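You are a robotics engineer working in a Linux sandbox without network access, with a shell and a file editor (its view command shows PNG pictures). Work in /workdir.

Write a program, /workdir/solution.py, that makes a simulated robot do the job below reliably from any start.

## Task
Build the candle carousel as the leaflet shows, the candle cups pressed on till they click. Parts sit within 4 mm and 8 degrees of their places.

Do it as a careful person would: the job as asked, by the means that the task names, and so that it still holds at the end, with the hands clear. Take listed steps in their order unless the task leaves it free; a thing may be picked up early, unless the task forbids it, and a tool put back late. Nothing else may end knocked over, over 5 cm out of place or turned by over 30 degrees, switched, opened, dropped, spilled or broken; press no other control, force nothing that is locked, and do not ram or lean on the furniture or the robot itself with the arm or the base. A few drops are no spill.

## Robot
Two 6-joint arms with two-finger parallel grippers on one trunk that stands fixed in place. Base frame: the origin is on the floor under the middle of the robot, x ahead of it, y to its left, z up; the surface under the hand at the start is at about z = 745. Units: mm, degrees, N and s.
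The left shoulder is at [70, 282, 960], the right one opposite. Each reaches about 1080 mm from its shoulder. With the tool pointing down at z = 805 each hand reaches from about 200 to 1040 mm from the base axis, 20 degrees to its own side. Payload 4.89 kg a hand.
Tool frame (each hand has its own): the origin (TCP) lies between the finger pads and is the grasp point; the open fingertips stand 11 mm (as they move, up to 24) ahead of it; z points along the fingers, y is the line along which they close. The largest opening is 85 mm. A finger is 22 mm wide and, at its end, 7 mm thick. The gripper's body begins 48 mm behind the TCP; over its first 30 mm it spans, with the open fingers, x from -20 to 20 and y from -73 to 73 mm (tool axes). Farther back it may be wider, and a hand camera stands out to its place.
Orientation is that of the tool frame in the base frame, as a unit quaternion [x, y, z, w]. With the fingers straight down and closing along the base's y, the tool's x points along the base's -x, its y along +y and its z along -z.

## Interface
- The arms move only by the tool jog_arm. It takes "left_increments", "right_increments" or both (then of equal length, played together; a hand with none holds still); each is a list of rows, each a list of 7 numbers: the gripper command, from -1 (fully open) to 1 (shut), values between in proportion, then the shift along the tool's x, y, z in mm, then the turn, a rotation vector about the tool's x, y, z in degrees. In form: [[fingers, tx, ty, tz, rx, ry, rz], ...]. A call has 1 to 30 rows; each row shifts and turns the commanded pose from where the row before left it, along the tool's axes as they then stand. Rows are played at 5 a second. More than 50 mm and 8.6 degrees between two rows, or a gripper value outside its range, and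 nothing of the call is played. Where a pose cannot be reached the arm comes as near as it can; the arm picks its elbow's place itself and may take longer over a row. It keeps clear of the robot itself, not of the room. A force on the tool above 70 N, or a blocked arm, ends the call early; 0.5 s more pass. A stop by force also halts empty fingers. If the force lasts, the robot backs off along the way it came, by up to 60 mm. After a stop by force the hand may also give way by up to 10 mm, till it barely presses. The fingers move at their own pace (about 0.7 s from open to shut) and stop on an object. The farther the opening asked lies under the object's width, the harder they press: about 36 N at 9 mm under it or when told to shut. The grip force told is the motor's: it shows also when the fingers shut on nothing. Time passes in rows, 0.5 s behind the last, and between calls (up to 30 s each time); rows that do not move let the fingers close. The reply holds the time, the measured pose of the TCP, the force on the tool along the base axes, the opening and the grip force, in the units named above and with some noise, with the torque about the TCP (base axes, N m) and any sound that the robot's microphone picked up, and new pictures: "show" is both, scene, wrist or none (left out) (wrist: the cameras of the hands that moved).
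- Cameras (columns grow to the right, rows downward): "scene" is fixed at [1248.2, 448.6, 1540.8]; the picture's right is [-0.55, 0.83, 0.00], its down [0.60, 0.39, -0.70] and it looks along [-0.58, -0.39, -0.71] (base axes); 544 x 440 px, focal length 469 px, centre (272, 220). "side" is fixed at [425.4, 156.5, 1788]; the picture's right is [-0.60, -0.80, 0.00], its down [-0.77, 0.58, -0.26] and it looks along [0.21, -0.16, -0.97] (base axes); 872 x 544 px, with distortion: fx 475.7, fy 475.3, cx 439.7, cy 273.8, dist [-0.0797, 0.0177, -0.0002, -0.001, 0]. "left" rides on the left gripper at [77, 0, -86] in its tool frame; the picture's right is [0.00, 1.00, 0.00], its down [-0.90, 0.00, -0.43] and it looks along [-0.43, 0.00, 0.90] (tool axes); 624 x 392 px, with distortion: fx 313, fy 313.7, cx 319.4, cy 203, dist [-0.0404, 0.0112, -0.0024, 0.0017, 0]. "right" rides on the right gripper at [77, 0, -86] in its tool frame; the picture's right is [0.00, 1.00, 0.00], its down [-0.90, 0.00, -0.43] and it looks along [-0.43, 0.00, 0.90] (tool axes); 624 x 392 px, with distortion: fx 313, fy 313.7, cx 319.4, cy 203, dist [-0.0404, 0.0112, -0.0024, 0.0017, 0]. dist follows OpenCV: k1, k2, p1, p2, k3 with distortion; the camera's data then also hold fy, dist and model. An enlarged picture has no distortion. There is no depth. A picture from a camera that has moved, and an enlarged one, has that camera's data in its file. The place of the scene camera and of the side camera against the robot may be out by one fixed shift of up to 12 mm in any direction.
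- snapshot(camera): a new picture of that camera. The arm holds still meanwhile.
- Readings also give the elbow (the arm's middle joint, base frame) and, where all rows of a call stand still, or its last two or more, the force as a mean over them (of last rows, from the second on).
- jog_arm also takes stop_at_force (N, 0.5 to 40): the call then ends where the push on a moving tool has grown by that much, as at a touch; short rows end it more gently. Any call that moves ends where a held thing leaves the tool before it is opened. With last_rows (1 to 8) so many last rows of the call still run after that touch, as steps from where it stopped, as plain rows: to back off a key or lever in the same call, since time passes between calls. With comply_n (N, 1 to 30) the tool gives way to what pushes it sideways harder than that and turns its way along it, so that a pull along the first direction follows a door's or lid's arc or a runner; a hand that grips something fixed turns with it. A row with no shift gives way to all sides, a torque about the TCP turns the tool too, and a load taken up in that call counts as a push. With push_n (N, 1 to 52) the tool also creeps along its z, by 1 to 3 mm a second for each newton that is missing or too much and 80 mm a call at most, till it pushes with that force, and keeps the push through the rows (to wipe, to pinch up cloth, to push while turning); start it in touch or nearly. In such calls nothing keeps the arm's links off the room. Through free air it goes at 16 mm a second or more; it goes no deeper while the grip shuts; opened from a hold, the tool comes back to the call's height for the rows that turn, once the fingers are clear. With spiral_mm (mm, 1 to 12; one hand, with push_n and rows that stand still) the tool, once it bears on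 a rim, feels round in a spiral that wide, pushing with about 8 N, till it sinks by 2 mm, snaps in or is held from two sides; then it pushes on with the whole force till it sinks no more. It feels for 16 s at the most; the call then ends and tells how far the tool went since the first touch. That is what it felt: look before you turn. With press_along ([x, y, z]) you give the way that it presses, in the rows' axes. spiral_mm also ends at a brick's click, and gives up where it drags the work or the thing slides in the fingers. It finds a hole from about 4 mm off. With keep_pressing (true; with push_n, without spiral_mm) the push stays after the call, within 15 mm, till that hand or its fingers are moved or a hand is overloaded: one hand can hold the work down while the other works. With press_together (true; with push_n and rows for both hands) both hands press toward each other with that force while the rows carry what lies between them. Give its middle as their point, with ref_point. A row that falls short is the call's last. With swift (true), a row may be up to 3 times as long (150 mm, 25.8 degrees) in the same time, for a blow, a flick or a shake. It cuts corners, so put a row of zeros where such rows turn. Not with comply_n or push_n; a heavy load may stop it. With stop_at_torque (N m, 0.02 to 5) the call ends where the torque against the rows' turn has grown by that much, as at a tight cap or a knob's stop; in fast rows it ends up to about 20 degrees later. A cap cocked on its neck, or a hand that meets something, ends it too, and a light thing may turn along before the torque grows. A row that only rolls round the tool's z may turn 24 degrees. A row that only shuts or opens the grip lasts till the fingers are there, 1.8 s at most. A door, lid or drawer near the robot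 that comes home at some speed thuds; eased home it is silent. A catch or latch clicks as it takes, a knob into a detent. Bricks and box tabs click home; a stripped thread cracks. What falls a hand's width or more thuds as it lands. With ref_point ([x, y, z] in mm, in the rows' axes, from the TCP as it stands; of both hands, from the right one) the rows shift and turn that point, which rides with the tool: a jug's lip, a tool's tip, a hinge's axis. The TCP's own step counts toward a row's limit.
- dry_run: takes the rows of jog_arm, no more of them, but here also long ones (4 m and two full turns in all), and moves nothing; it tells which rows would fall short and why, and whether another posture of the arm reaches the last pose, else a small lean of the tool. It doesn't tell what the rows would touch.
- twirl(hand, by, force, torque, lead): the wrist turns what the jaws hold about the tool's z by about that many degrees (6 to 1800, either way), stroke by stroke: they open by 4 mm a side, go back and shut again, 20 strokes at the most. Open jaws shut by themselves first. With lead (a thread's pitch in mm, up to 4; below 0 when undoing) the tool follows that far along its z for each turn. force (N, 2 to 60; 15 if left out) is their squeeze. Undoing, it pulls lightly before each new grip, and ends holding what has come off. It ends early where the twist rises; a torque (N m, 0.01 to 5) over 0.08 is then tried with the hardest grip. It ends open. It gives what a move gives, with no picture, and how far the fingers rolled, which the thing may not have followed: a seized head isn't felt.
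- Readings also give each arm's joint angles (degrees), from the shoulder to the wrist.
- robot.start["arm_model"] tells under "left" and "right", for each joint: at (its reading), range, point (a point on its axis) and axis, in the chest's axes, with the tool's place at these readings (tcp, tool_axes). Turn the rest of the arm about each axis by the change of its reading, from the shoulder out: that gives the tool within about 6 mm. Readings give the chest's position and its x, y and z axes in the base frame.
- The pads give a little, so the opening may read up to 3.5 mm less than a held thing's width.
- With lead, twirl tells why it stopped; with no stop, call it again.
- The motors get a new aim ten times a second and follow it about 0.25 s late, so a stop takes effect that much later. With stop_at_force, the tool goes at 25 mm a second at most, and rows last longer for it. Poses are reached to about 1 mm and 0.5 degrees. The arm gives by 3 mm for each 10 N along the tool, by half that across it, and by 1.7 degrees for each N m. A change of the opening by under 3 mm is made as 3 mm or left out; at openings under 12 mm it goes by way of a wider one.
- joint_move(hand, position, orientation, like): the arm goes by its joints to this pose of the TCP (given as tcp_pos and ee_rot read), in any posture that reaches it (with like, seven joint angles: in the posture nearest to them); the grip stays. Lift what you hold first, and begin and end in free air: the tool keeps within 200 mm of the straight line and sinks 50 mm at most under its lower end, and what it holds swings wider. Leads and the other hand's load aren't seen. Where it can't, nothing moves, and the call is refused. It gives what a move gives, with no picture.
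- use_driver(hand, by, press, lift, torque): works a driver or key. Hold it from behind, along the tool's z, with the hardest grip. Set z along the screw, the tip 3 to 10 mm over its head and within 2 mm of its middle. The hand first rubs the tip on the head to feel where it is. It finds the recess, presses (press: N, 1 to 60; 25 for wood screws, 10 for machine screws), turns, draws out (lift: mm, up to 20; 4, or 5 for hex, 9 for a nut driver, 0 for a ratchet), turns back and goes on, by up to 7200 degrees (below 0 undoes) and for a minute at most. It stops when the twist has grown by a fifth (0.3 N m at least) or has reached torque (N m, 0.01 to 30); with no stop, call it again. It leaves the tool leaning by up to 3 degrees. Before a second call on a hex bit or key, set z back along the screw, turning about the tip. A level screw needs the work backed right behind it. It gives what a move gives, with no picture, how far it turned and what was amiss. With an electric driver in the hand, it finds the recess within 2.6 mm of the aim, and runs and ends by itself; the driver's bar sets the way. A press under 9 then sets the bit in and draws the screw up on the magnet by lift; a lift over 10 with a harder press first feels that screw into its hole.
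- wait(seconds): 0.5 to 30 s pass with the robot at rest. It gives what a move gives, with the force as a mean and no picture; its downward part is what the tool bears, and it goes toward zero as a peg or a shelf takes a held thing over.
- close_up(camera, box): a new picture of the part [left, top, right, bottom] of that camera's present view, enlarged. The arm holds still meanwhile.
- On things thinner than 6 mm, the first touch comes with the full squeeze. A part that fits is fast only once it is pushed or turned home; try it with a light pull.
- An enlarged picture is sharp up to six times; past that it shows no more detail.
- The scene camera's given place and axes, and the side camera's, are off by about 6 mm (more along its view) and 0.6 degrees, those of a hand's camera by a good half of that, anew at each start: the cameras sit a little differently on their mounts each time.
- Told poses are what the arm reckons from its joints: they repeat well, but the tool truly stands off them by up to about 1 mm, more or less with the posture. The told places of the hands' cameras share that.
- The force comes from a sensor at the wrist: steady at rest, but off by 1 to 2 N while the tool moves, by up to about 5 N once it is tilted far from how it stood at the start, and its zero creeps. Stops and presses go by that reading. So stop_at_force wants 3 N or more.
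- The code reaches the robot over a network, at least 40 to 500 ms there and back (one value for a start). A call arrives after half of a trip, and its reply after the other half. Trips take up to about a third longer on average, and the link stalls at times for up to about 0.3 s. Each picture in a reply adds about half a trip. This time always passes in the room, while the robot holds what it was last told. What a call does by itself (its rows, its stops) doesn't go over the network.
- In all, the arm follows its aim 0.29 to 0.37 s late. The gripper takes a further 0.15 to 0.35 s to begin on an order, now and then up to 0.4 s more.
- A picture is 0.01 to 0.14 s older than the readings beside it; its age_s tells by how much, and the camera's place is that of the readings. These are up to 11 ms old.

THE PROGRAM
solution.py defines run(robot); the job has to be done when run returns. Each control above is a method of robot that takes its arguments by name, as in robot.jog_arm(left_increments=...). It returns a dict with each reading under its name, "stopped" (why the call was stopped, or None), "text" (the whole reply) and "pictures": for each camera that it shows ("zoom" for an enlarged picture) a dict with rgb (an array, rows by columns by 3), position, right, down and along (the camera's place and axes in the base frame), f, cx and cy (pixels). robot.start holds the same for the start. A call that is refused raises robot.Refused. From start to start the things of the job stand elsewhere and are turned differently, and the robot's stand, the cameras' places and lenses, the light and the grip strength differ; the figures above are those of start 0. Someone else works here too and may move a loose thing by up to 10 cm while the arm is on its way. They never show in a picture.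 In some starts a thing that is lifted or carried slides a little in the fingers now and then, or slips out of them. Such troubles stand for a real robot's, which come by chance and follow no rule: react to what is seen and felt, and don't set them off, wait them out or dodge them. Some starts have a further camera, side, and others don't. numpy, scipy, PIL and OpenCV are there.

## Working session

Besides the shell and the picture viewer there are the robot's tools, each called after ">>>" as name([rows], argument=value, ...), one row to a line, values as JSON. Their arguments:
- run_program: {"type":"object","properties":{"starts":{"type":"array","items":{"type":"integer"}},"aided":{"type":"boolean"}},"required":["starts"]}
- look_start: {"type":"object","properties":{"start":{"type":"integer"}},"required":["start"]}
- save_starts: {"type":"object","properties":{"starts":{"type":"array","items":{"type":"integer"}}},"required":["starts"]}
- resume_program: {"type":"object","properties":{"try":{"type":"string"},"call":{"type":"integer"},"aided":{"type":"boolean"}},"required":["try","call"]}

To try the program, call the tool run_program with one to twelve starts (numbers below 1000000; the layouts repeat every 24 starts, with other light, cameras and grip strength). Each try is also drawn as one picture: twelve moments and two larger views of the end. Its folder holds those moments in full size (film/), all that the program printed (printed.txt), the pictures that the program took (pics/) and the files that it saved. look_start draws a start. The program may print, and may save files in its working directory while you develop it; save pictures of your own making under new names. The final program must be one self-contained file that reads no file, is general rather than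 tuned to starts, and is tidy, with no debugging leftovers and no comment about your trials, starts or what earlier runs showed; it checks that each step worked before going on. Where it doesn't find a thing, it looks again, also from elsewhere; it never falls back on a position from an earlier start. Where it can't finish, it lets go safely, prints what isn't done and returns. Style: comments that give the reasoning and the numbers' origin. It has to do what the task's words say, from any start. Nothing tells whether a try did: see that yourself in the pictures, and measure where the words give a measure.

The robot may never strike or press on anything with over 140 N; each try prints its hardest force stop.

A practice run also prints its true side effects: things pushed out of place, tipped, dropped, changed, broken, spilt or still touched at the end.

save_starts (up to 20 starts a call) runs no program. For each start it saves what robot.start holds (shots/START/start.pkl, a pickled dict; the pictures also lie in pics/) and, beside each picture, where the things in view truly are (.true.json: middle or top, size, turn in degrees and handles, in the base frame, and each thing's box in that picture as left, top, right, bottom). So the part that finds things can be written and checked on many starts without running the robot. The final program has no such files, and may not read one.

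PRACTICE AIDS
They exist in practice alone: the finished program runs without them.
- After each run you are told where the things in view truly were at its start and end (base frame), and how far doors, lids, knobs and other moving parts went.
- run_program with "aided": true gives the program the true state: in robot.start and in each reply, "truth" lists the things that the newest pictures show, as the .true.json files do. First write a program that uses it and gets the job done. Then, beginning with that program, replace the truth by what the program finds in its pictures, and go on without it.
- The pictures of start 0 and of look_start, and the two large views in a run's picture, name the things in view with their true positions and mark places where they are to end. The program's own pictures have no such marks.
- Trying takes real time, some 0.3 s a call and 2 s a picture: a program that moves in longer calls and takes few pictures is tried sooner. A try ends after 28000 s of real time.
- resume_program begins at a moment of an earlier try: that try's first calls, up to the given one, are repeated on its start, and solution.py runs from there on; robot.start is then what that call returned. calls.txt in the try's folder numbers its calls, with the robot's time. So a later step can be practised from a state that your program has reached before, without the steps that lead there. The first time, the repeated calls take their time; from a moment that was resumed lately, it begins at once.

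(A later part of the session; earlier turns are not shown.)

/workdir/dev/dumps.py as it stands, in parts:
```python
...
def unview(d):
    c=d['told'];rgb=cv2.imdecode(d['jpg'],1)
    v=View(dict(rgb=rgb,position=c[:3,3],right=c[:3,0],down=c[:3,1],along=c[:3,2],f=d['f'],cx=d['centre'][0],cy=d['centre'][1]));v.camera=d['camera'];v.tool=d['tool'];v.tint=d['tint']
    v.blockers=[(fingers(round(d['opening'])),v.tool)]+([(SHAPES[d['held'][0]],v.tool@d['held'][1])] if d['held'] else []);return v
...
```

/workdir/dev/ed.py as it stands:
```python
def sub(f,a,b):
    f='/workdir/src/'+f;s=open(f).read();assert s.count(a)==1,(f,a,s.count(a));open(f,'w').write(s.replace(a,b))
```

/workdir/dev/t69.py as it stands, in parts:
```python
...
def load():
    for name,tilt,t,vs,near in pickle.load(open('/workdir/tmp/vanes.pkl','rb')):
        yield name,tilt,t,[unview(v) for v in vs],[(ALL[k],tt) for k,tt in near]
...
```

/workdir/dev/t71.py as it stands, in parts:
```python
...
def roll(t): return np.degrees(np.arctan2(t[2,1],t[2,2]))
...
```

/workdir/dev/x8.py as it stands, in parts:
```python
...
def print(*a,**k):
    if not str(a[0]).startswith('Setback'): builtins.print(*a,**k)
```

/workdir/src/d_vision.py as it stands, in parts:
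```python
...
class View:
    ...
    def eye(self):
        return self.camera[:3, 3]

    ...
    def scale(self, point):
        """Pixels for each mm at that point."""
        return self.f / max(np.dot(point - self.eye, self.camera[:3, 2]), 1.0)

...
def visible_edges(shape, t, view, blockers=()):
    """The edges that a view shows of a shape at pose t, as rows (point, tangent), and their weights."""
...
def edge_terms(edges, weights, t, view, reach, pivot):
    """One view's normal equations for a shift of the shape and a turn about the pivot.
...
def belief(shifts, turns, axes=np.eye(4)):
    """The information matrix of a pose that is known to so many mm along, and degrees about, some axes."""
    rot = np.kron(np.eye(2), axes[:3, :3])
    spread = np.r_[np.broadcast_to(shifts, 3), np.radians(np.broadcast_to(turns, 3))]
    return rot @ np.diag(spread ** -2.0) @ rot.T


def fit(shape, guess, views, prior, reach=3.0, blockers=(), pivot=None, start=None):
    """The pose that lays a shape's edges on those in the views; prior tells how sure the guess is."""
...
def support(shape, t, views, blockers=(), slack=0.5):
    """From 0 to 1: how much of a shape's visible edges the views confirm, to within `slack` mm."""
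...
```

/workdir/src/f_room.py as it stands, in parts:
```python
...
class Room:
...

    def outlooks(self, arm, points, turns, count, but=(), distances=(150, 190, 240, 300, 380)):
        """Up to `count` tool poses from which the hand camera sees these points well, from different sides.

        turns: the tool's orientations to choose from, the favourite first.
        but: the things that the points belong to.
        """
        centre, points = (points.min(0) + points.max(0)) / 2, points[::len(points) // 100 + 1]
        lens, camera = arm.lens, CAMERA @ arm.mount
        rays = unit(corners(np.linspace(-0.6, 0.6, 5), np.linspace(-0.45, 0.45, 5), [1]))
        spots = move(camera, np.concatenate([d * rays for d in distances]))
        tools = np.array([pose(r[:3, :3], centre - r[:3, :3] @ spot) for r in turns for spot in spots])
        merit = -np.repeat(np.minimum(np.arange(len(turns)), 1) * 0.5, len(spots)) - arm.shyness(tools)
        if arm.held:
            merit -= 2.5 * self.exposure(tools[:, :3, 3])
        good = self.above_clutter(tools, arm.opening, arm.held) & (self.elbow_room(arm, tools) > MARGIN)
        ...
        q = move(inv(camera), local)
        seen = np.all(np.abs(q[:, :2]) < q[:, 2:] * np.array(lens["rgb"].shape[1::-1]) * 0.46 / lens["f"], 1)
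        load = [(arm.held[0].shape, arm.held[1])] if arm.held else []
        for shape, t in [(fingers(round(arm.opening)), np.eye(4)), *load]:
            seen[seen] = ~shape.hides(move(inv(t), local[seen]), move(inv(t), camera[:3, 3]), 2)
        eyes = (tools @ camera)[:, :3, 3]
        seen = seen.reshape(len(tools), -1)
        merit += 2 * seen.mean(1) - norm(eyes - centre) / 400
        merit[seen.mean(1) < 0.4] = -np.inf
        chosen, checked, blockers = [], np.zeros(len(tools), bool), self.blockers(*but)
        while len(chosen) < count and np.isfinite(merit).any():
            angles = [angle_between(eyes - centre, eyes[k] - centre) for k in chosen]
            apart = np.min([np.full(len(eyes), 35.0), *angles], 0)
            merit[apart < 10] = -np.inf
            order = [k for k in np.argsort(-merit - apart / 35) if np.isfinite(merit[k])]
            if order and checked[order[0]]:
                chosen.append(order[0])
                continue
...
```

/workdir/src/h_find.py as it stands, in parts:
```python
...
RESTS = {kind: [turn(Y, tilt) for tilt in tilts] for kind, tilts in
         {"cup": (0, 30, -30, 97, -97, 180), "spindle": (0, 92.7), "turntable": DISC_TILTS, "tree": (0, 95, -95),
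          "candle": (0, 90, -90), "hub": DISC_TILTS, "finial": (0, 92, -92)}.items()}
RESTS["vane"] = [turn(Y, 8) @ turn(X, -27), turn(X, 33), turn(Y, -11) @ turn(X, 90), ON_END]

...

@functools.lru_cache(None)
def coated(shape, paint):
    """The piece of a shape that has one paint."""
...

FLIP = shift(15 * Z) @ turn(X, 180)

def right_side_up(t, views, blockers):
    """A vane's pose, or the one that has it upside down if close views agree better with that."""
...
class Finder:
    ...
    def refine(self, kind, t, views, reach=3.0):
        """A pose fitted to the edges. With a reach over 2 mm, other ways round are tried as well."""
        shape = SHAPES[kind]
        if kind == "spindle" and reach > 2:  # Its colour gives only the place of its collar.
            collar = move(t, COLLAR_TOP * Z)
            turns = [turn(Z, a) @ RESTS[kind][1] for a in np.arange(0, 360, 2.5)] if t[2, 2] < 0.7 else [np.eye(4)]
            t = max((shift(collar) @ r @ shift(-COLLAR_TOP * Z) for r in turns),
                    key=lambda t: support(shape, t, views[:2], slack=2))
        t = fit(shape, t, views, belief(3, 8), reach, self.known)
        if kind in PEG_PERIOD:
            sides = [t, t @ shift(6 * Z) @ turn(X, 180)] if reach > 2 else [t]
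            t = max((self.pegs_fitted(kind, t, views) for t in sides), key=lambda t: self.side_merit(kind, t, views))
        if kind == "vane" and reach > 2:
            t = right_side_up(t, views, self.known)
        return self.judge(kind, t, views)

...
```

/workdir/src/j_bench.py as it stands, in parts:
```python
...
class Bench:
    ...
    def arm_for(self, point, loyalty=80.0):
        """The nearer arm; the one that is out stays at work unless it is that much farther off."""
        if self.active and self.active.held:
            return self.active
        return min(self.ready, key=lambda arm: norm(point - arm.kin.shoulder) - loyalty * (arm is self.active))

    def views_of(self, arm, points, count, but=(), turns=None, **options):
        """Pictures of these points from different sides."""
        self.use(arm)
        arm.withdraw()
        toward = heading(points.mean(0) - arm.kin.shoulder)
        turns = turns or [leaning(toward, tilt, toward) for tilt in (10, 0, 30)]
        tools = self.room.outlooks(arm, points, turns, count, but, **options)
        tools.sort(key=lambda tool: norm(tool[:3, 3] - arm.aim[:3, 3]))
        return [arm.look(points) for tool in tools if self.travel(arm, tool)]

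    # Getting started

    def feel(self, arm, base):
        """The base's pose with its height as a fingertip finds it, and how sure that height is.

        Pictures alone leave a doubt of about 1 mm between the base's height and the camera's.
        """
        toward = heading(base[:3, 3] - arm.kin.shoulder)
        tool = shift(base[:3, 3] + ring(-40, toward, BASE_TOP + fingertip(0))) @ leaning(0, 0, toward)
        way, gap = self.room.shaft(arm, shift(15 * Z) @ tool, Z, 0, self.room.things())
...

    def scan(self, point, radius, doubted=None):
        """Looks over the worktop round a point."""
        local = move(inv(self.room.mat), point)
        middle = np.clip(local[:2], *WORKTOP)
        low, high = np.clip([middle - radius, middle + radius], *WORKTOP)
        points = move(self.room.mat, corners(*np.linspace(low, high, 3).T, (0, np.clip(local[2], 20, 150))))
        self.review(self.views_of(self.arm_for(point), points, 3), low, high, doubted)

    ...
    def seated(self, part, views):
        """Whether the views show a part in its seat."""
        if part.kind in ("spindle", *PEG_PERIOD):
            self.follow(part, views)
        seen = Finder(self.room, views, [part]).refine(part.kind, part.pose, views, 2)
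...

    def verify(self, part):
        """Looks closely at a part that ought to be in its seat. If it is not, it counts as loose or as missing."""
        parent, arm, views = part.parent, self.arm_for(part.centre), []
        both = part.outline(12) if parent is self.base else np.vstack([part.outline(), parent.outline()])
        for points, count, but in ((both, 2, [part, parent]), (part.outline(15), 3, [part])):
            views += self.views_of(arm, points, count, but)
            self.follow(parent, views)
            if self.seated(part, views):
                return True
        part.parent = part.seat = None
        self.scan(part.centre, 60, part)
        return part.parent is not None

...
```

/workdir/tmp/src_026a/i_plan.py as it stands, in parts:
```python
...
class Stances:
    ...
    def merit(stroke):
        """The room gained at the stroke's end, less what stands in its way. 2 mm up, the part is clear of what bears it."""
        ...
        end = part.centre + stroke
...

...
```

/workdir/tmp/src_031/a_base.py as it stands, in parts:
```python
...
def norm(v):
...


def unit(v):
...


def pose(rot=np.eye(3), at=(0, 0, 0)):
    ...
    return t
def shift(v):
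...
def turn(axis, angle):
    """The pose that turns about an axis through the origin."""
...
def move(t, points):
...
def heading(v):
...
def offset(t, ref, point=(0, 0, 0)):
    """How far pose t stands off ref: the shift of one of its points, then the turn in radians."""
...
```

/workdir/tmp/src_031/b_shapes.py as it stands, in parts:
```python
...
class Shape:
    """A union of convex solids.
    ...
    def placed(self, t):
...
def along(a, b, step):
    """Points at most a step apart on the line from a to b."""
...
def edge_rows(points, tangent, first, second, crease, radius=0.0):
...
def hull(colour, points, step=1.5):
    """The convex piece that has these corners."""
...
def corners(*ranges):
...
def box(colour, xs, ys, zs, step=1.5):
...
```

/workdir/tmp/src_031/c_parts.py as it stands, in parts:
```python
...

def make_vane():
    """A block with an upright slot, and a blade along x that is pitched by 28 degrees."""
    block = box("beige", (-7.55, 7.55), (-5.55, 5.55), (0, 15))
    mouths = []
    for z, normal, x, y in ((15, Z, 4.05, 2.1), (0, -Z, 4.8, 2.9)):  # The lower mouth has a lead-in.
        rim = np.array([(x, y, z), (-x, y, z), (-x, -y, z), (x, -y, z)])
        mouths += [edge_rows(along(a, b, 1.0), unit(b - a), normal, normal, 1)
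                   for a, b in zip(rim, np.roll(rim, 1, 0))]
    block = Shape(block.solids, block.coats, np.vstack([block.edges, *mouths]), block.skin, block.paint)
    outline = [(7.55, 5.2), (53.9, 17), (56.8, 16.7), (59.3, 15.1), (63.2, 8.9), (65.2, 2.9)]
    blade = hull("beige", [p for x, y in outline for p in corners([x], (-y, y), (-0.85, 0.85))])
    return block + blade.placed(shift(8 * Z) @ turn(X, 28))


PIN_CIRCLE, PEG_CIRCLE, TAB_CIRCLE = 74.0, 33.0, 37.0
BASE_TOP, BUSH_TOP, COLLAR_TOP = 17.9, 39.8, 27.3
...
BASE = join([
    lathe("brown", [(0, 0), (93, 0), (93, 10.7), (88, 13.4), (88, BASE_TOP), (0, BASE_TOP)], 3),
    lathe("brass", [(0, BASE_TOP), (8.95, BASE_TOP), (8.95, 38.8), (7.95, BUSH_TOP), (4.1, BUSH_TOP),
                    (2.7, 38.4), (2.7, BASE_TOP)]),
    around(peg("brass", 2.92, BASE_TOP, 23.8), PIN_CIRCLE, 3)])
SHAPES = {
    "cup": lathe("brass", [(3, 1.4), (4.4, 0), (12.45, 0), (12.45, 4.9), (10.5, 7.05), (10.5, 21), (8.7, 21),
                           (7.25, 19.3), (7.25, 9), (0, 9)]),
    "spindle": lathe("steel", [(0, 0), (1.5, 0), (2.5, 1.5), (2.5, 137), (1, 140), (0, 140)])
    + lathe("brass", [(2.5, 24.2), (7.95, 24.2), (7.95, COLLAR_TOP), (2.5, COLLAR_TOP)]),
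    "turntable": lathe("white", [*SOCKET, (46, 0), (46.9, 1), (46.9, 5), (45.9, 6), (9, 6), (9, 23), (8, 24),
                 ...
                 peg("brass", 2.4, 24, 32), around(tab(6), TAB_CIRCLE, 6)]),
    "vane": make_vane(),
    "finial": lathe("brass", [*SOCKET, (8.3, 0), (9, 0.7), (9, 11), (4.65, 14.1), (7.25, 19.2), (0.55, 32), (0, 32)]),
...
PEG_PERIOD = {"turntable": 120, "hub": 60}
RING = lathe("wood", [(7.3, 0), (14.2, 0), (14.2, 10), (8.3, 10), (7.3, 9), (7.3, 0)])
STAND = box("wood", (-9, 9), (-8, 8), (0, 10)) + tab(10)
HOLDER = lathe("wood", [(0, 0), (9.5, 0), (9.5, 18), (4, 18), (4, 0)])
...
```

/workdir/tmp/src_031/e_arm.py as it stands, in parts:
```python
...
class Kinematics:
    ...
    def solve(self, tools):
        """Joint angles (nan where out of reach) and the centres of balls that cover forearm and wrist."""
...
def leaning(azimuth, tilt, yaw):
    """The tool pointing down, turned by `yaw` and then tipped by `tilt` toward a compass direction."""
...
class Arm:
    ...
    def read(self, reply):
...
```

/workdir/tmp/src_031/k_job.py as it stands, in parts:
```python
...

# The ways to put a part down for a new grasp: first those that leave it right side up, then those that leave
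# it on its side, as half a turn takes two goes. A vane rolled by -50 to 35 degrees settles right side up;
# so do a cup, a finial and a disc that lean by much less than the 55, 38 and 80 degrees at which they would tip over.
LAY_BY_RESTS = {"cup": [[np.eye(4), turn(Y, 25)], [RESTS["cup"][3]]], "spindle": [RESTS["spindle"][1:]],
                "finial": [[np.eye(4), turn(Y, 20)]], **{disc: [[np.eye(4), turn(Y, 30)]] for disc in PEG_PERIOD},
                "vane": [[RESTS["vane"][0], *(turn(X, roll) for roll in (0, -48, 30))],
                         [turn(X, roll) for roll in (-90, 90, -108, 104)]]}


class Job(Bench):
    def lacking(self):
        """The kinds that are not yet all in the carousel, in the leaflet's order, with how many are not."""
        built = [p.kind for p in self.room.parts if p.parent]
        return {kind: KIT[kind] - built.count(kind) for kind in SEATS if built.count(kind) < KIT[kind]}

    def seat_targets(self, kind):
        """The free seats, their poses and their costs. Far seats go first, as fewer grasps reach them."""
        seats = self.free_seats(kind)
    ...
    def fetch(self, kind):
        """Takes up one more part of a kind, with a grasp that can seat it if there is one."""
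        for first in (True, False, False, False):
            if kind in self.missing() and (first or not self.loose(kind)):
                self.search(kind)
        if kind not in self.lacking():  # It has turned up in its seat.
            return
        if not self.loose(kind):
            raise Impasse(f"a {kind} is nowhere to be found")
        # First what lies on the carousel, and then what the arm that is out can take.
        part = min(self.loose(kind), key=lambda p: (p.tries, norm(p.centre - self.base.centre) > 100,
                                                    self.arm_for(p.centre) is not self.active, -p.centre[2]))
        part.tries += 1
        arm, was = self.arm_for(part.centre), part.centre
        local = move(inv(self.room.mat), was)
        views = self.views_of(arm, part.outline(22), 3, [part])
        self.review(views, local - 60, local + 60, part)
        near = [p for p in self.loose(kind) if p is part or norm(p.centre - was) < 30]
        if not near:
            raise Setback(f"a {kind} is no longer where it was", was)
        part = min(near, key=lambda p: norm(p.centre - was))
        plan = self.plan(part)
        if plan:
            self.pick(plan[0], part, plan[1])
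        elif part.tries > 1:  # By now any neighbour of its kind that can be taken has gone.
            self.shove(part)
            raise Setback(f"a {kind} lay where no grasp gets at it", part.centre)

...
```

```bash
cd /workdir/dev; cat t67.py | head -40; echo ----; cat t69.py | head -30; echo ----; cat t74.py; echo ----; cat t51.py; echo ---; cat dumps.py; echo ---; cat ed.py; cat build.py; cat smoke.sh; cat t64.py; cat t70.py
```

```text
# measures the vane's mouths and blade height in reviews of vanes that still lie as they started
from t64 import *
V=SHAPES['vane']
OUT=[(7.55, 5.2), (53.9, 17), (56.8, 16.7), (59.3, 15.1), (63.2, 8.9), (65.2, 2.9)]
BLADE=hull("beige", [p for x, y in OUT for p in corners([x], (-y, y), (-0.85, 0.85))])
BLOCK=box("beige", (-7.55, 7.55), (-5.55, 5.55), (0, 15))
def vane(h,mx=4.05,my=2.1,only=None):
    mouths=[]
    for z,normal in ((15,Z),(0,-Z)):
        rim = np.array([(mx, my, z), (-mx, my, z), (-mx, -my, z), (mx, -my, z)])
        mouths += [edge_rows(along(a, b, 1.0), unit(b - a), normal, normal, 1) for a, b in zip(rim, np.roll(rim, 1, 0))]
    s=Shape(BLOCK.solids,BLOCK.coats,np.vstack([BLOCK.edges,*mouths]),BLOCK.skin,BLOCK.paint)+BLADE.placed(shift(h*Z)@turn(X,28))
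    if only=='mouth': s.edges=np.vstack(mouths)
    return s
def cases(runs):
    for rd in sorted(sum((glob.glob(f'/workdir/runs/{r}*') for r in runs),[])):
        if not os.path.exists(rd+'/log.txt'): continue
        name=os.path.basename(rd);L=open(rd+'/log.txt').read().split('\n');tr=[o for o in truth(int(name.split('start')[1])%24) if 'vane' in o['name']];done=set()
        for i,l in enumerate(L):
            m=re.search(r'review d(\d+) ',l);n=re.search(r'(plan|PLAN) vane\[\s*(-?\d+)\s+(-?\d+)\s+(-?\d+)\]t(\d+)',L[i+1]) if m else None
            if n:
                c=np.array(n.groups()[1:4],float);k=int(np.argmin([norm(c-o['centre']) for o in tr]));o=tr[k]
                if norm(c-o['centre'])>4 or k in done: continue
                done.add(k)
                j,views,D=ld(name,int(m.group(1)))
                if not j.loose('vane'): continue
                p=min(j.loose('vane'),key=lambda p:norm(p.centre-c));known=j.room.blockers(*j.loose())
                t=fit(V,p.pose,views,belief(3,8),3,known)
                if support(V,t,views,known)<0.55: continue
                if t[2,2]<0: t=t@shift(15*Z)@turn(X,180)
                yield name,o['tilt'],t,views,known
if __name__=='__main__':
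  HS=np.arange(6,9.1,.25);VS=[vane(h) for h in HS]
  MS=np.arange(0,1.0,.1);MO=[vane(8,4.05+d-.2,2.1+d-.2,'mouth') for d in MS]
  for name,tilt,t,views,known in cases(sys.argv[1:]):
    ts=[fit(s,t,views,belief(1,2),1.0,known) for s in VS];ss=[support(s,t,views,known,.15) for s,t in zip(VS,ts)];b=int(np.argmax(ss))
    ms=[support(s,ts[b],views,known,.1) for s in MO]
    w=np.exp((np.array(ss)-max(ss))/.01);wm=np.exp((np.array(ms)-max(ms))/.03)
    print(name,tilt,'h %.2f'%(w@HS/w.sum()),'s7 %.2f s8 %.2f'%(ss[4],ss[8]),'mouth %+.2f (%.2f)'%(wm@MS/wm.sum()-.2,max(ms)),'scale %.1f'%views[0].scale(t[:3,3]),flush=True)
----
from t67 import *
ALL={**SHAPES,'RING':RING,'STAND':STAND,'HOLDER':HOLDER,'BASE':BASE}
def load():
    for name,tilt,t,vs,near in pickle.load(open('/workdir/tmp/vanes.pkl','rb')):
        yield name,tilt,t,[unview(v) for v in vs],[(ALL[k],tt) for k,tt in near]
P75=vane(7.5)
def rise(t,views,known,xmax=70,rot=1.0,reach=.9,soft=.25,cre=1,sh=P75):
    res=[]
    for view in views:
        own=fit(sh,t,[view],belief(1,rot),0.69,known)
        e,w=visible_edges(sh,own,view,known);k=e[:,0]<xmax;e,w=e[k],w[k]
        if len(e)<10: continue
        w=np.where(w<1,w*cre,w)
        p,across,miss,clear=match_edges(e,own,view,reach)
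        rows=np.c_[(e[:,0]>7.56)*(across@own[:3,2]),across,np.cross(p-own[:3,3],across)]
        prior=np.zeros((7,7));prior[1:,1:]=belief(1,rot);prior[0,0]=1e-3;x=np.zeros(7);g0=np.r_[0,belief(1,rot)@offset(t,own)]
        for it in range(5):
            ww=w*clear**2/(1+((miss-rows@x)/(soft*(2 if it==0 else 1)))**2)*0.15/0.15**2
            H=prior+rows.T@(rows*ww[:,None]);x=np.linalg.solve(H,g0+rows.T@(ww*miss))
        res.append((x[0],inv(H)[0,0]**.5))
    res=np.array(res).reshape(-1,2);w=res[:,1]**-2
    return (w@res[:,0])/(w.sum()+1e-6),(w.sum()+1e-6)**-.5,res
if __name__=='__main__':
    C=[c for c in load() if not 70<c[1]<110]
    for kw in [{},dict(xmax=30),dict(xmax=20),dict(rot=.4),dict(rot=.4,xmax=30),dict(cre=.3),dict(cre=2),dict(soft=.15)]:
        r=np.array([[*rise(*c[2:],**kw)[:2],c[1]] for c in C]);up=r[:,2]<90;m=r[up,0]
        print(kw,'n',up.sum(),'mean %.2f sd %.2f'%(m.mean(),m.std()),'pct',np.percentile(m,[0,1,5,25,50]),'sigma',np.percentile(r[up,1],[10,50,90]),'z',np.percentile(m/r[up,1],[0,1,5]),'flipped',r[~up,0],flush=True)
----
from t73 import *
S7=vane(7,4.1,2.1)
C=[c for c in load2(sys.argv[1]) if not 70<c[1]<110]
C=[(a,b,fit(EV,t,v,belief(1,3),.9,k),v,k) for a,b,t,v,k in C]
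for kw in [{},dict(xmax=35),dict(rot=2),dict(rot=.5),dict(rot=2,xmax=35),dict(rot=2,xmax=22),dict(rot=4,xmax=35),dict(rot=2,reach=1.3)]:
    r=np.array([[*odds(*c[2:],**kw),c[1]] for c in C]);up=r[:,2]<90;m=r[up,0];e=m/(r[up,1]+1e-6)
    print(kw,'odds pct',np.percentile(m,[0,1,5,25,50,90]),'est %.2f sd %.2f'%(np.median(e),np.std(e[r[up,1]>10])),'info',np.percentile(r[up,1],[5,50,90]),'flipped',r[~up,0],r[~up,1],flush=True)
----
from dumps import *
import resource,lib
def rss(): return resource.getrusage(resource.RUSAGE_SELF).ru_maxrss//1024
resource.setrlimit(resource.RLIMIT_AS,(3500<<20,3500<<20))
_pm=plan_move
def pm(room,part,options,h,targets,*m):
    t=time.time();print('  plan_move',len(options),len(targets),flush=True,end=' ');r=_pm(room,part,options,h,targets,*m);print(r and (r[0].name,r[1].grasp.rough,'tilts %.0f %.0f'%tuple(angle_between(s.tool[:3,2],-Z) for s in r[1:])),'%.1fs'%(time.time()-t),rss(),'MB',flush=True);return r
lib.plan_move=pm
for a in sys.argv[1:]:
    r,n,kind=a.split(':');j,v,D=ld(r,int(n))
    for part in j.loose(kind): print(N(part),rss());j.plan(part)
---
from lib import *
from fake import Fake
def N(p): return f"{p.kind}{p.centre.round().astype(int)}t{angle_between(p.pose[:3,2],Z):.0f}"
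def P(t): return f"{t[:3,3].round(1)}{np.degrees(rotvec(t)).round(1)}"
def DD(a,b): return (offset(a,b)*[1,1,1,57.3,57.3,57.3]).round(1)
def rundir(run): return sorted(glob.glob(f'/workdir/runs/{run}' if '_' in str(run) else f'/workdir/runs/*_start{run}'))[-1]
def unview(d):
    c=d['told'];rgb=cv2.imdecode(d['jpg'],1)
    v=View(dict(rgb=rgb,position=c[:3,3],right=c[:3,0],down=c[:3,1],along=c[:3,2],f=d['f'],cx=d['centre'][0],cy=d['centre'][1]));v.camera=d['camera'];v.tool=d['tool'];v.tint=d['tint']
    v.blockers=[(fingers(round(d['opening'])),v.tool)]+([(SHAPES[d['held'][0]],v.tool@d['held'][1])] if d['held'] else []);return v
def ld(run,n):
    """-> job, views, dump"""
    rd=rundir(run);D=pickle.load(open(glob.glob(f'{rd}/d{n:03d}_*.pkl')[0],'rb'));S=D['state'];s=int(rd.split('start')[-1].split('_')[0])
    j=Job.__new__(Job);r=Fake(s%24)
    if os.path.exists(rd+'/start.pkl'): r.start.update(pickle.load(open(rd+'/start.pkl','rb')))
    j.arms=[Arm(r,h) for h in ('left','right')];j.room=room=Room(j.arms,S['mat']);j.random=np.random.default_rng(2)
    room.leaflet=hull('white',S['leaflet'],50);room.clutter=S['clutter']
    room.parts=[Thing(k,getshape(k),t) for k,t,_,_ in S['parts']]
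    for p,(_,_,par,seat) in zip(room.parts,S['parts']): p.parent=None if par is None else room.parts[par];p.seat=seat
    j.base=room.base=room.parts[0];j.ready=[];j.active=None
    for a,d in zip(j.arms,S['arms']):
        for k in ('at','aim','mount','bias','tint','opening','asked','way_out'): setattr(a,k,d[k])
        r.r[a.name+'_tcp_pos']=a.aim[:3,3]-a.bias;r.r[a.name+'_ee_rot']=Rotation.from_matrix(a.aim[:3,:3]).as_quat();r.r[a.name+'_grip_width']=a.opening
        if d['ready']: j.ready.append(a)
        if d['active']: j.active=a
        tw=heading(room.mat[:3,3]-a.kin.shoulder)*.3;a.rest=shift(a.kin.shoulder*[1,1,0]+ring(370,tw,1080))@leaning(0,0,tw) if d['active'] else a.at
        if d['held']: k,h,w,o,t=d['held'];a.held=(Thing(k,SHAPES[k],t),h);a.grasp=Grasp(h,w,o);a.held[0].regrasp=S['regrasp']
    return j,[unview(v) for v in D['views']],D
def show(j,views,out,items=None,cols=2,k=1,raw=False):
    ims=[]
    for v in views:
        if raw: ims.append(overlay(v,[],k=k));continue
        its=items if items is not None else j.room.blockers()
        im=overlay(v,its,blockers=(),k=k)
        ims.append(im)
    while len(ims)%cols: ims.append(np.zeros_like(ims[0]))
    h,w=ims[0].shape[:2];ims=[cv2.resize(i,(w,h)) for i in ims]
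    cv2.imwrite('/workdir/tmp/'+out,np.vstack([np.hstack(ims[i:i+cols]) for i in range(0,len(ims),cols)]))
---
def sub(f,a,b):
    f='/workdir/src/'+f;s=open(f).read();assert s.count(a)==1,(f,a,s.count(a));open(f,'w').write(s.replace(a,b))
import sys,glob
src=''.join(open(f).read() for f in sorted(glob.glob('/workdir/src/*.py')))
for f in sys.argv[1:]: src+='\n\n'+open(f).read()
open('/workdir/solution.py','w').write(src)
#!/bin/bash
# runs solution.py against the kinematic stand-in (grey pictures): it must end tidily with "Not done"
cd /workdir/tmp; OMP_NUM_THREADS=1 python3 - <<'E'
import sys,runpy
sys.path.insert(0,'/workdir/dev')
from fake import Fake
runpy.run_path('/workdir/solution.py')['run'](Fake(0))
E
# wick up against wick down, in the views that verified each candle, in the reviews and in the holds
from dumps import *
import re,json
FL=shift(55*Z)@turn(X,180)
C=SHAPES['candle']
ENDS=Shape(C.solids,C.coats,C.edges[(C.edges[:,2]>43)|(C.edges[:,2]<12)],C.skin,C.paint)
def pic(rd,k):
    f=sorted(glob.glob(rd+'/pics/*_zoom.png'),key=lambda s:int(os.path.basename(s).split('_')[0]))[k]
    return {**json.load(open(f[:-3]+'json')),'rgb':cv2.imread(f)[...,::-1].copy()}
def mk(p,a,opening):
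    v=View({**p,'position':np.array(p['position'])+a.bias},a.mount);v.tool=v.told@inv(CAMERA);v.tint=a.tint;v.blockers=[(fingers(round(opening)),v.tool)];return v
def both(t,views,known):
    ts=[fit(C,g,views,belief(1,2),1.5,known) for g in (t,t@FL)]
    return ts,[support(C,t,views,known) for t in ts],[support(ENDS,t,views,known) for t in ts]
def verify_sets(rd):
    L=open(rd+'/log.txt').read().split('\n');calls=[l.split() for l in open(rd+'/calls.txt')]
    cu=[int(c[0]) for c in calls if c[-1]=='close_up']
    for i,l in enumerate(L):
        m=re.search(r'verified candle\[\s*(-?\d+)\s+(-?\d+)\s+(-?\d+)',l);n=re.search(r'> fetch \w+ d(\d+) call (\d+)',L[i+1]) if m else None
        if n:
            j,_,D=ld(os.path.basename(rd),int(n.group(1)));c=np.array(m.groups(),float)
            p=min(j.room.parts,key=lambda p:norm(p.centre-c)+99*(p.kind!='candle'))
            ks=[k for k,x in enumerate(cu) if x<=int(n.group(2))][-2:]
            yield j,p,[mk(pic(rd,k),j.active,j.active.opening) for k in ks]
if __name__=='__main__':
  for rd in sorted(sum((glob.glob(f'/workdir/runs/{r}_*') for r in sys.argv[1:]),[])):
    out=[]
    for j,p,views in verify_sets(rd):
        ts,s,e=both(p.pose,views,j.room.blockers(p));out.append('%.2f/%.2f e %.2f/%.2f'%(*s,*e))
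    print(os.path.basename(rd),' | '.join(out),flush=True)
from t69 import *
for rd in sorted(sum((glob.glob(f'/workdir/runs/{r}_*') for r in sys.argv[1:]),[])):
    out=[];name=os.path.basename(rd);L=open(rd+'/log.txt').read().split('\n');kind=None;holds=[]
    calls=[l.split() for l in open(rd+'/calls.txt')];cu=[int(c[0]) for c in calls if c[-1]=='close_up']
    for i,l in enumerate(L):
        m=re.search(r' hold .* d(\d+)',l)
        if m: holds.append(int(m.group(1)))
        m=re.search(r'verified vane\[\s*(-?\d+)\s+(-?\d+)\s+(-?\d+)',l);n=re.search(r'> fetch \w+ d(\d+) call (\d+)',L[i+1]) if m else None
        if n:
            j,_,D=ld(name,int(n.group(1)));c=np.array(m.groups(),float)
            p=min(j.room.parts,key=lambda p:norm(p.centre-c)+99*(p.kind!='vane'))
            ks=[k for k,x in enumerate(cu) if x<=int(n.group(2))][-2:]
            views=[mk(pic(rd,k),j.active,j.active.opening) for k in ks];known=j.room.blockers(p)
            t=fit(V,p.pose,views,belief(3,8),2,known)
            r=rise(t,views,known,cre=2)
            j,v,D=ld(name,holds[-2]);a=j.active;v[0].blockers=[(fingers(round(a.opening)-2),v[0].tool)]
            h=rise(v[0].tool@a.held[1],v,(),cre=2)
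            out.append('%s%+.2f/%.2f h%+.1f/%.1f'%('**'*int(r[0]<.15),*r[:2],*h[:2]))
    print(name[9:],' | '.join(out),flush=True)
```

```bash
cd /workdir/dev; cat > /tmp/e1.py <<'E'
from ed import sub
s=open('/workdir/src/c_parts.py').read()
a=s.index('def make_vane');b=s.index('PIN_CIRCLE, PEG_CIRCLE')
sub('c_parts.py',s[a:b],'''def make_vane(height):
    """A block with an upright slot through it, and at that height a blade along x, pitched by 28 degrees."""
    block = box("beige", (-7.55, 7.55), (-5.58, 5.58), (0, 15))
    rim = np.array([(4.1, 2.1, 0), (-4.1, 2.1, 0), (-4.1, -2.1, 0), (4.1, -2.1, 0)])
    mouths = [edge_rows(along(a, b, 1.0) + z * Z, unit(b - a), normal, normal, 1)
              for z, normal in ((15, Z), (0, -Z)) for a, b in zip(rim, np.roll(rim, 1, 0))]
    block = Shape(block.solids, block.coats, np.vstack([block.edges, *mouths]), block.skin, block.paint)
    outline = [(7.55, 5.2), (53.9, 16.9), (56.8, 16.6), (59.3, 15.1), (63.3, 8.9), (65.3, 2.9)]
    blade = hull("beige", [p for x, y in outline for p in corners([x], (-y, y), (-0.72, 0.72))])
    return block + blade.placed(shift(height * Z) @ turn(X, 28))


''')
sub('c_parts.py','"vane": make_vane(),','"vane": make_vane(8),')
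sub('h_find.py','turn(Y, -11) @ turn(X, 90)','turn(Y, -9) @ turn(X, 90)')
s=open('/workdir/src/h_find.py').read()
a=s.index('FLIP = shift(15');b=s.index('@functools.lru_cache(None)\ndef crown')
sub('h_find.py',s[a:b],'''# These parts look nearly the same upside down, and go into their seats that way too.
FLIPS = {"candle": shift(55 * Z) @ turn(X, 180), "vane": shift(15 * Z) @ turn(X, 180)}
EVEN_VANE = make_vane(7.5)


def blade_odds(t, views, blockers):
    """A vane's blade sits 0.5 mm above the middle of its block, and nothing else tells which way up it is.

    So a vane with its blade in the middle is fitted, and the pull on the blade's root along the slot is summed.
    As the two ways lie 1 mm apart, that pull is the logarithm of the odds. Each view
    gets a pose of its own, because the cameras' places are not known as finely as that.
    """
    odds, prior = 0.0, belief(1, 2)
    t = fit(EVEN_VANE, t, views, belief(1, 3), 0.9, blockers)
    for view in views:
        own = fit(EVEN_VANE, t, [view], prior, 0.6, blockers)
        edges = visible_edges(EVEN_VANE, own, view, blockers)[0]
        root, block = edges[(edges[:, 0] > 7.6) & (edges[:, 0] < 35)], edges[edges[:, 0] <= 7.6]
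        (h, g), (block_h, block_g) = (edge_terms(some, np.ones(len(some)), own, view, 0.9, move(own, EVEN_VANE.middle))
                                      for some in (root, block))
        step = np.linalg.solve(h + block_h + prior, g + block_g + prior @ offset(t, own, EVEN_VANE.middle))
        odds += (g - h @ step)[:3] @ own[:3, 2]
    return odds


def way_up_odds(kind, t, views, blockers):
    """Over 0 if close views show a part at pose t rather than flipped; beyond 3 either way, that is sure.

    Where they show nothing, a part is taken to be right side up.
    """
    shape, odds = SHAPES[kind], 0.3 * t[2, 2]
    views = [view for view in views if view.scale(t[:3, 3]) > 2]
    if kind == "vane":
        return odds + blade_odds(t, views, blockers)
    this, flipped = (support(shape, fit(shape, guess, views, belief(1, 2), 1.5, blockers), views, blockers)
                     for guess in (t, t @ FLIPS[kind]))
    return odds + 30 * (this - flipped)  # A candle's tip and wick make up about a tenth of its edges.


def right_way_up(kind, t, views, blockers):
    if way_up_odds(kind, t, views, blockers) >= 0:
        return t
    return fit(SHAPES[kind], t @ FLIPS[kind], views, belief(1, 2), 1.5, blockers)


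''')
sub('h_find.py','''        if kind == "vane" and reach > 2:
            t = right_side_up(t, views, self.known)
''','''        if kind in FLIPS:
            t = right_way_up(kind, t, views, self.known)
''')
sub('f_room.py','''    def outlooks(self, arm, points, turns, count, but=(), distances=(150, 190, 240, 300, 380)):''','''    def outlooks(self, arm, points, turns, count, but=(), distances=(150, 190, 240, 300, 380), across=None):''')
sub('f_room.py','''        but: the things that the points belong to.
''','''        but: the things that the points belong to.
        across: a direction to look square to, as far as may be.
''')
sub('f_room.py','''        merit[seen.mean(1) < 0.4] = -np.inf
''','''        if across is not None:
            merit += 3 * norm(np.cross(unit(eyes - centre), across))
        merit[seen.mean(1) < 0.4] = -np.inf
''')
sub('k_job.py','''        plan = self.plan(part)
        if plan:''','''        if kind in FLIPS:
            self.tell_way_up(part, views)
        plan = self.plan(part)
        if plan:''')
sub('j_bench.py','''    def scan(self, point, radius, doubted=None):''','''    def tell_way_up(self, part, views):
        """Adds views from the side until it is sure which way up a loose part is."""
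        arm, blockers = self.arm_for(part.centre), self.room.blockers(part)
        for yaws in ((0, 120, -120), (60, -60, 180)):
            if abs(way_up_odds(part.kind, part.pose, views, blockers)) < 3:
                toward = heading(part.centre - arm.kin.shoulder)
                turns = [leaning(toward + yaw, tilt, toward + yaw) for yaw, tilt in corners(yaws, (25, 0))]
                views = views + self.views_of(arm, part.outline(6), 2, [part], turns, across=part.pose[:3, 2])
        part.pose = right_way_up(part.kind, part.pose, views, blockers)

    def scan(self, point, radius, doubted=None):''')
E
PYTHONPATH=.:$PYTHONPATH python3 /tmp/e1.py; cat lib.py | head -40; cat fake.py | head -60
```

```text
import sys,os,pickle,glob,time
sys.path.insert(0,'/workdir');sys.path.insert(0,'/workdir/dev')
for _f in sorted(glob.glob('/workdir/src/*.py')):
    exec(compile(open(_f).read(),_f,'exec'),globals())
from mont import mont
from util import truth,matframe
np.set_printoptions(precision=2,suppress=True,linewidth=170)
def overlay(view,items,crop=None,blockers=(),k=1,gamma=0.7):
    im=(255*(view.rgb[...,::-1]/255.)**gamma).astype(np.uint8)
    if k!=1: im=cv2.resize(im,None,fx=k,fy=k,interpolation=cv2.INTER_CUBIC)
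    im=np.ascontiguousarray(im)
    for shape,t in items:
        e,w=visible_edges(shape,t,view,blockers)
        if not len(e): continue
        a=view.project(move(t,e[:,:3]-0.3*e[:,3:6]));b=view.project(move(t,e[:,:3]+0.3*e[:,3:6]))
        for p,q,ww in zip(a,b,w):
            cv2.line(im,tuple((((p+.5)*k-.5)*16).astype(int).tolist()),tuple((((q+.5)*k-.5)*16).astype(int).tolist()),(0,255,255) if ww==1 else (255,0,255),1,cv2.LINE_AA,4)
    return im
def undist(p):
    if p.get('dist') is None or not np.any(p['dist']): return p
    K=np.array([[p['f'],0,p['cx']],[0,p.get('fy',p['f']),p['cy']],[0,0,1.]]);K2=K.copy();K2[1,1]=p['f']
    return {**p,'rgb':cv2.undistort(p['rgb'],K,np.array(p['dist']),None,K2),'dist':None}
def mkview(d):
    c=d['told'];v=View(dict(rgb=d['rgb'],position=c[:3,3],right=c[:3,0],down=c[:3,1],along=c[:3,2],f=d['f'],cx=d['centre'][0],cy=d['centre'][1]));v.camera=d['camera'];return v
def getshape(k): return BASE if k=='base' else SHAPES[k]
def unpack(x):
    if isinstance(x,dict) and 'rgb' in x:
        v=mkview(x);v.tool=x['tool'];v.blockers=[(fingers(round(x.get('opening',0))),v.tool)] if v.tool is not None else [];return v
    if isinstance(x,list): return [unpack(y) for y in x]
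    return x
def load(run): return {k:unpack(v) for k,v in pickle.load(open(glob.glob(f'/workdir/runs/*{run}/dump.pkl')[-1],'rb')).items()}
def recal(D):
    for h in ('left','right'):
        if ('cal',h) in D:
            vs,own,m,b=D['cal',h]
            for v in vs: v.camera=v.told
            m1,b1=fit_mount(D['mat']@BASE_ON_MAT,3,vs)
            for v in D['leaf']+sum(D['tiles'],[]):
                if np.allclose(v.told@m,v.camera,atol=1e-6): v.camera=v.told@m1
            D['cal',h]=(vs,own,m1,b1);D['base']=b1
# a kinematic stand-in for the robot: no pictures worth anything
from lib import *
class Fake:
    class Refused(Exception): pass
    def __init__(s,n):
        s.start=pickle.load(open(f'/workdir/shots/{n}/start.pkl','rb'));s.r=dict(s.start);s.r['stopped']=None;s.r['text']='';s.rows=0
    def jog_arm(s,**k):
        for h in ('left','right'):
            if h+'_increments' in k:
                t=pose(Rotation.from_quat(s.r[h+'_ee_rot']).as_matrix(),s.r[h+'_tcp_pos'])
                for r in k[h+'_increments']:
                    assert norm(np.array(r[1:4]))<=50 and norm(np.array(r[4:]))<=8.6,r
                    t=t@pose(cv2.Rodrigues(np.radians(r[4:]))[0],r[1:4]);s.rows+=1
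                s.r[h+'_ee_rot']=Rotation.from_matrix(t[:3,:3]).as_quat();s.r[h+'_tcp_pos']=t[:3,3];s.r[h+'_grip_width']=(1-r[0])*42.5
        return s.r
    def close_up(s,camera,box):
        t=pose(Rotation.from_quat(s.r[camera+'_ee_rot']).as_matrix(),s.r[camera+'_tcp_pos'])@CAMERA
        return {**s.r,'pictures':{'zoom':dict(rgb=np.full((388,624,3),99,np.uint8),position=t[:3,3],right=t[:3,0],down=t[:3,1],along=t[:3,2],f=600,cx=312,cy=194)}}
if __name__=='__main__':
    os.chdir('/workdir/tmp')
    for f in sys.argv[2:]: exec(compile(open('/workdir/dev/'+f).read(),f,'exec'),globals())
    r=Fake(int(sys.argv[1]));t0=time.time();run(r);print('rows',r.rows,time.time()-t0);print(open('log.txt').read())
```

```bash
cd /workdir/dev; export OMP_NUM_THREADS=1 OPENBLAS_NUM_THREADS=1; cat > t75.py <<'E'
from dumps import *
ALL={**SHAPES,'RING':RING,'STAND':STAND,'HOLDER':HOLDER,'BASE':BASE}
def load2(f):
    for name,tilt,t,vs,near in pickle.load(open('/workdir/tmp/'+f,'rb')):
        yield name,tilt,t,[unview(v) for v in vs],[(ALL[k],tt) for k,tt in near]
t0=time.time()
r=[]
for name,tilt,t,vs,near in load2(sys.argv[1]):
    o=way_up_odds('vane',t,vs,near);r.append((o,tilt))
    if o<1 : print(name,tilt,'%.1f'%o,'z %.2f'%t[2,2],len(vs),flush=True)
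r=np.array(r);up=r[:,1]<70
print(len(r),np.percentile(r[up,0],[0,1,5,25,50,90]),'unsure',np.mean(np.abs(r[up,0])<3),'side',r[(r[:,1]>70)&(r[:,1]<110),0],(time.time()-t0)/len(r))
E
python3 t75.py vanes.pkl & python3 t75.py vanes2.pkl > /tmp/o2; wait; echo; cat /tmp/o2
```

```text
026_start288 154 -23.6 z 0.88 3
026_start288 14 0.4 z 0.99 3
026_start292 27 0.9 z 0.89 3
026_start294 25 0.7 z 0.92 3
026_start294 90 -8.1 z 0.00 3
026_start294 90 -24.6 z 0.00 3
026_start302 21 0.7 z 0.94 3
026_start303 90 -10.0 z 0.01 3
026_start309 27 0.9 z 0.89 3
027_start289 28 0.1 z 0.91 3
029_start312 154 -23.4 z 0.86 3
029_start330 90 -22.2 z 0.01 3
029_start330 90 -24.3 z 0.01 3
029_start335 2 0.7 z 1.00 3
029_start335 27 0.7 z 0.89 3
030_start313 27 0.7 z 0.89 3
030_start313 28 -0.5 z 0.91 3
030_start314 2 0.4 z 1.00 3
030_start318 90 -6.8 z 0.01 3
030_start319 27 0.4 z 0.89 3
031_start1344 154 -15.8 z 0.87 3
031_start1359 90 -12.9 z 0.01 3
031_start1361 90 -13.6 z 0.00 3
031_start1365 27 0.7 z 0.89 3
281 [-0.51  0.38  1.03  3.44  7.46 26.23] unsure 0.19696969696969696 side [ -8.1  -24.58   6.09  -9.97  15.13   7.67  36.55 -22.22 -24.32  -6.8   27.21   2.5  -12.89 -13.65] 0.09437582416466547

029_start312 180 -0.7 z 0.99 2
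029_start323 180 -7.2 z 1.00 2
029_start330 180 -0.4 z 0.99 2
030_start317 0 0.6 z 0.99 2
030_start322 0 1.0 z 1.00 2
031_start1344 180 -0.9 z 0.99 2
031_start1351 0 0.6 z 0.99 2
031_start1355 0 0.3 z 0.99 2
174 [0.32 0.62 1.42 2.7  3.63 6.57] unsure 0.3352941176470588 side [] 0.07996138484998681
```

```bash
cd /workdir/dev; cat > /tmp/e2.py <<'E'
from ed import sub
s=open('/workdir/src/j_bench.py').read()
a=s.index('    def tell_way_up');b=s.index('    def scan(')
sub('j_bench.py',s[a:b],'')
sub('j_bench.py','''    # Getting started
''','''    def with_side_views(self, part, views):
        """These views, and as many more from the side as it takes to be sure which way up a part is."""
        arm, blockers = self.arm_for(part.centre), self.room.blockers(part)
        toward = heading(part.centre - arm.kin.shoulder)
        for yaws in ((0, 120, -120), (60, -60, 180)):
            if part.kind not in FLIPS or abs(way_up_odds(part.kind, part.pose, views, blockers)) > 3:
                break
            turns = [leaning(toward + yaw, tilt, toward + yaw) for yaw, tilt in corners(yaws, (25, 0))]
            views = views + self.views_of(arm, part.outline(6), 2, [part], turns, across=part.pose[:3, 2])
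        return views

    # Getting started
''')
sub('j_bench.py','''            if self.seated(part, views):
                return True
        part.parent''','''            if self.seated(part, self.with_side_views(part, views)):
                return True
        part.parent''')
sub('k_job.py','''            self.tell_way_up(part, views)
''','''            part.pose = right_way_up(kind, part.pose, self.with_side_views(part, views), self.room.blockers(part))
''')
s=open('/workdir/src/k_job.py').read()
a=s.index('# The ways to put a part down');b=s.index('class Job(')
sub('k_job.py',s[a:b],'''# The ways to put a part down for a new grasp: first those that leave it right side up, then those that leave
# it on its side, as half a turn takes two goes. A vane rolled by -50 to 35 degrees settles right side up, and
# one rolled by -120 to -90 on its side; a cup, a finial and a disc right themselves if they lean by much less
# than the 55, 38 and 80 degrees at which they would tip over.
LAY_BY_RESTS = {"cup": [[np.eye(4), turn(Y, 25)], [RESTS["cup"][3]]], "spindle": [RESTS["spindle"][1:]],
                "candle": [[np.eye(4)], [RESTS["candle"][1]]], "finial": [[np.eye(4), turn(Y, 20)]],
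                **{disc: [[np.eye(4), turn(Y, 30)]] for disc in PEG_PERIOD},
                "vane": [[RESTS["vane"][0], *(turn(X, roll) for roll in (0, -48, 24))],
                         [turn(X, roll) for roll in (-90, -108, -120)]]}


''')
E
PYTHONPATH=.:$PYTHONPATH python3 /tmp/e2.py; export OMP_NUM_THREADS=1 OPENBLAS_NUM_THREADS=1; grep -n "plan\|PLAN\|> " ../runs/029_start316/log.txt | sed -n '/d10[0-9]/,$p' | head -50 | cut -c1-200
```

```text
260: 1218  163   no route left [794.2 142.9 878.9][ 15.4 169.3  -1.3] -> [ 423.6  350.7 1020. ][ 16.9 179.2   0. ] d100
263: 1243  163  > insert right d102 call 615
272: 1278  172  > fetch vane d104 call 631
274: 1296  173   plan vane[847  91 760]t28 left  close [-1.  0.  0.] dir [ 0.   0.5 -0.9] cost 5.0 tip [ 0.   2.3 11.8] w 15.1 22 tilts 9 29 target 1 of 2 0.7s
277: 1312  173  > insert left d107 call 647
283: 1337  179   no route left [ 777.7 -121.9  952.1][ 77.6 133.1 -21.3] -> [ 423.6  350.7 1080. ][ 16.9 179.2   0. ] d109
284: 1337  179   no route left [ 777.7 -121.9  952.1][ 77.6 133.1 -21.3] -> [ 423.6  350.7 1020. ][ 16.9 179.2   0. ] d110
288: 1349  182  > fetch vane d111 call 665
290: 1364  183   NO PLAN vane[898 272 760]t28 1 0.2s
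291: 1364  185   plan vane[898 272 760]t28 left ROUGH close [-0.7  0.8  0. ] dir [ 0.6  0.5 -0.7] cost 5.4 tip [ 2.   1.8 10.5] w 18.3 32 tilts 27 27 target 2 of 384 0.7s
294: 1385  185  > put_down d114 call 680
297: 1401  186  > fetch vane d116 call 687
299: 1409  186   NO PLAN vane[873 249 760]t27 1 0.3s
300: 1409  189   plan vane[873 249 760]t27 left  close [-0.  1. -0.] dir [ 0.3  0.  -1. ] cost 3.4 tip [2.9 0.  9.9] w 11.1 24 tilts 26 27 target 3 of 384 1.1s
303: 1430  189  > put_down d119 call 701
306: 1448  189  > fetch vane d121 call 709
308: 1457  190   NO PLAN vane[871 250 759]t26 1 0.2s
309: 1457  192   plan vane[871 250 759]t26 left  close [-0.  1. -0.] dir [ 0.3  0.  -1. ] cost 3.4 tip [2.9 0.  9.9] w 11.1 24 tilts 26 27 target 3 of 384 0.8s
312: 1478  192  > put_down d124 call 722
315: 1494  192  > fetch vane d126 call 729
317: 1502  193   NO PLAN vane[871 250 760]t27 1 0.3s
318: 1502  196   plan vane[871 250 760]t27 left  close [-0.  1. -0.] dir [ 0.3  0.  -1. ] cost 3.4 tip [2.9 0.  9.9] w 11.1 24 tilts 27 27 target 3 of 384 1.3s
321: 1523  196  > put_down d129 call 742
324: 1540  196  > fetch vane d131 call 750
326: 1548  197   NO PLAN vane[871 249 760]t27 1 0.3s
327: 1548  200   plan vane[871 249 760]t27 left  close [-0.  1. -0.] dir [ 0.3  0.  -1. ] cost 3.4 tip [2.9 0.  9.9] w 11.1 24 tilts 26 27 target 3 of 384 1.2s
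330: 1568  200  > put_down d134 call 763
333: 1584  200  > fetch vane d136 call 770
335: 1593  201   NO PLAN vane[870 249 760]t26 1 0.2s
336: 1593  204   plan vane[870 249 760]t26 left  close [-0.  1. -0.] dir [ 0.3  0.  -1. ] cost 3.0 tip [2.2 0.  8.7] w 11.1 24 tilts 25 27 target 3 of 384 1.0s
339: 1614  204  > put_down d139 call 783
342: 1630  204  > fetch vane d141 call 790
344: 1639  205   NO PLAN vane[871 250 760]t27 1 0.3s
345: 1639  208   plan vane[871 250 760]t27 left  close [-0.  1. -0.] dir [ 0.3  0.  -1. ] cost 3.4 tip [2.9 0.  9.9] w 11.1 24 tilts 26 27 target 3 of 384 1.3s
348: 1659  208  > put_down d144 call 803
351: 1674  208  > fetch vane d146 call 810
353: 1683  209   NO PLAN vane[871 250 760]t27 1 0.3s
354: 1683  211   plan vane[871 250 760]t27 left  close [-0.  1. -0.] dir [ 0.3  0.  -1. ] cost 3.4 tip [2.9 0.  9.9] w 11.1 24 tilts 26 27 target 4 of 384 1.3s
357: 1703  212  > put_down d149 call 823
360: 1718  212  > fetch vane d151 call 830
362: 1726  212   NO PLAN vane[871 249 760]t27 1 0.3s
363: 1726  215   plan vane[871 249 760]t27 left  close [-0.  1. -0.] dir [ 0.3  0.  -1. ] cost 3.4 tip [2.9 0.  9.9] w 11.1 24 tilts 26 27 target 3 of 384 1.3s
366: 1747  215  > put_down d154 call 843
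369: 1763  216  > fetch vane d156 call 850
371: 1771  216   plan vane[771 209 760]t27 right  close [-0.  1. -0.] dir [ 0.3  0.  -1. ] cost 3.0 tip [2.2 0.  8.7] w 11.1 24 tilts 26 17 target 0 of 1 0.3s
372: 1771  216   no route left [753.3  87.1 878.6][ 21.8 168.7  -1.9] -> [ 423.6  350.7 1080. ][ 16.9 179.2   0. ] d158
373: 1771  216   no route left [753.3  87.1 878.6][ 21.8 168.7  -1.9] -> [ 423.6  350.7 1020. ][ 16.9 179.2   0. ] d159
376: 1797  217  > insert right d161 call 866
385: 1838  228  > fetch finial d163 call 882
387: 1850  233   plan finial[ 721 -522  769]t0 right  close [-0.  1. -0.] dir [-0.  0. -1.] cost 3.2 tip [-0.   0.   1.7] w 18.0 31 tilts 0 0 target 0 of 1 5.2s
```

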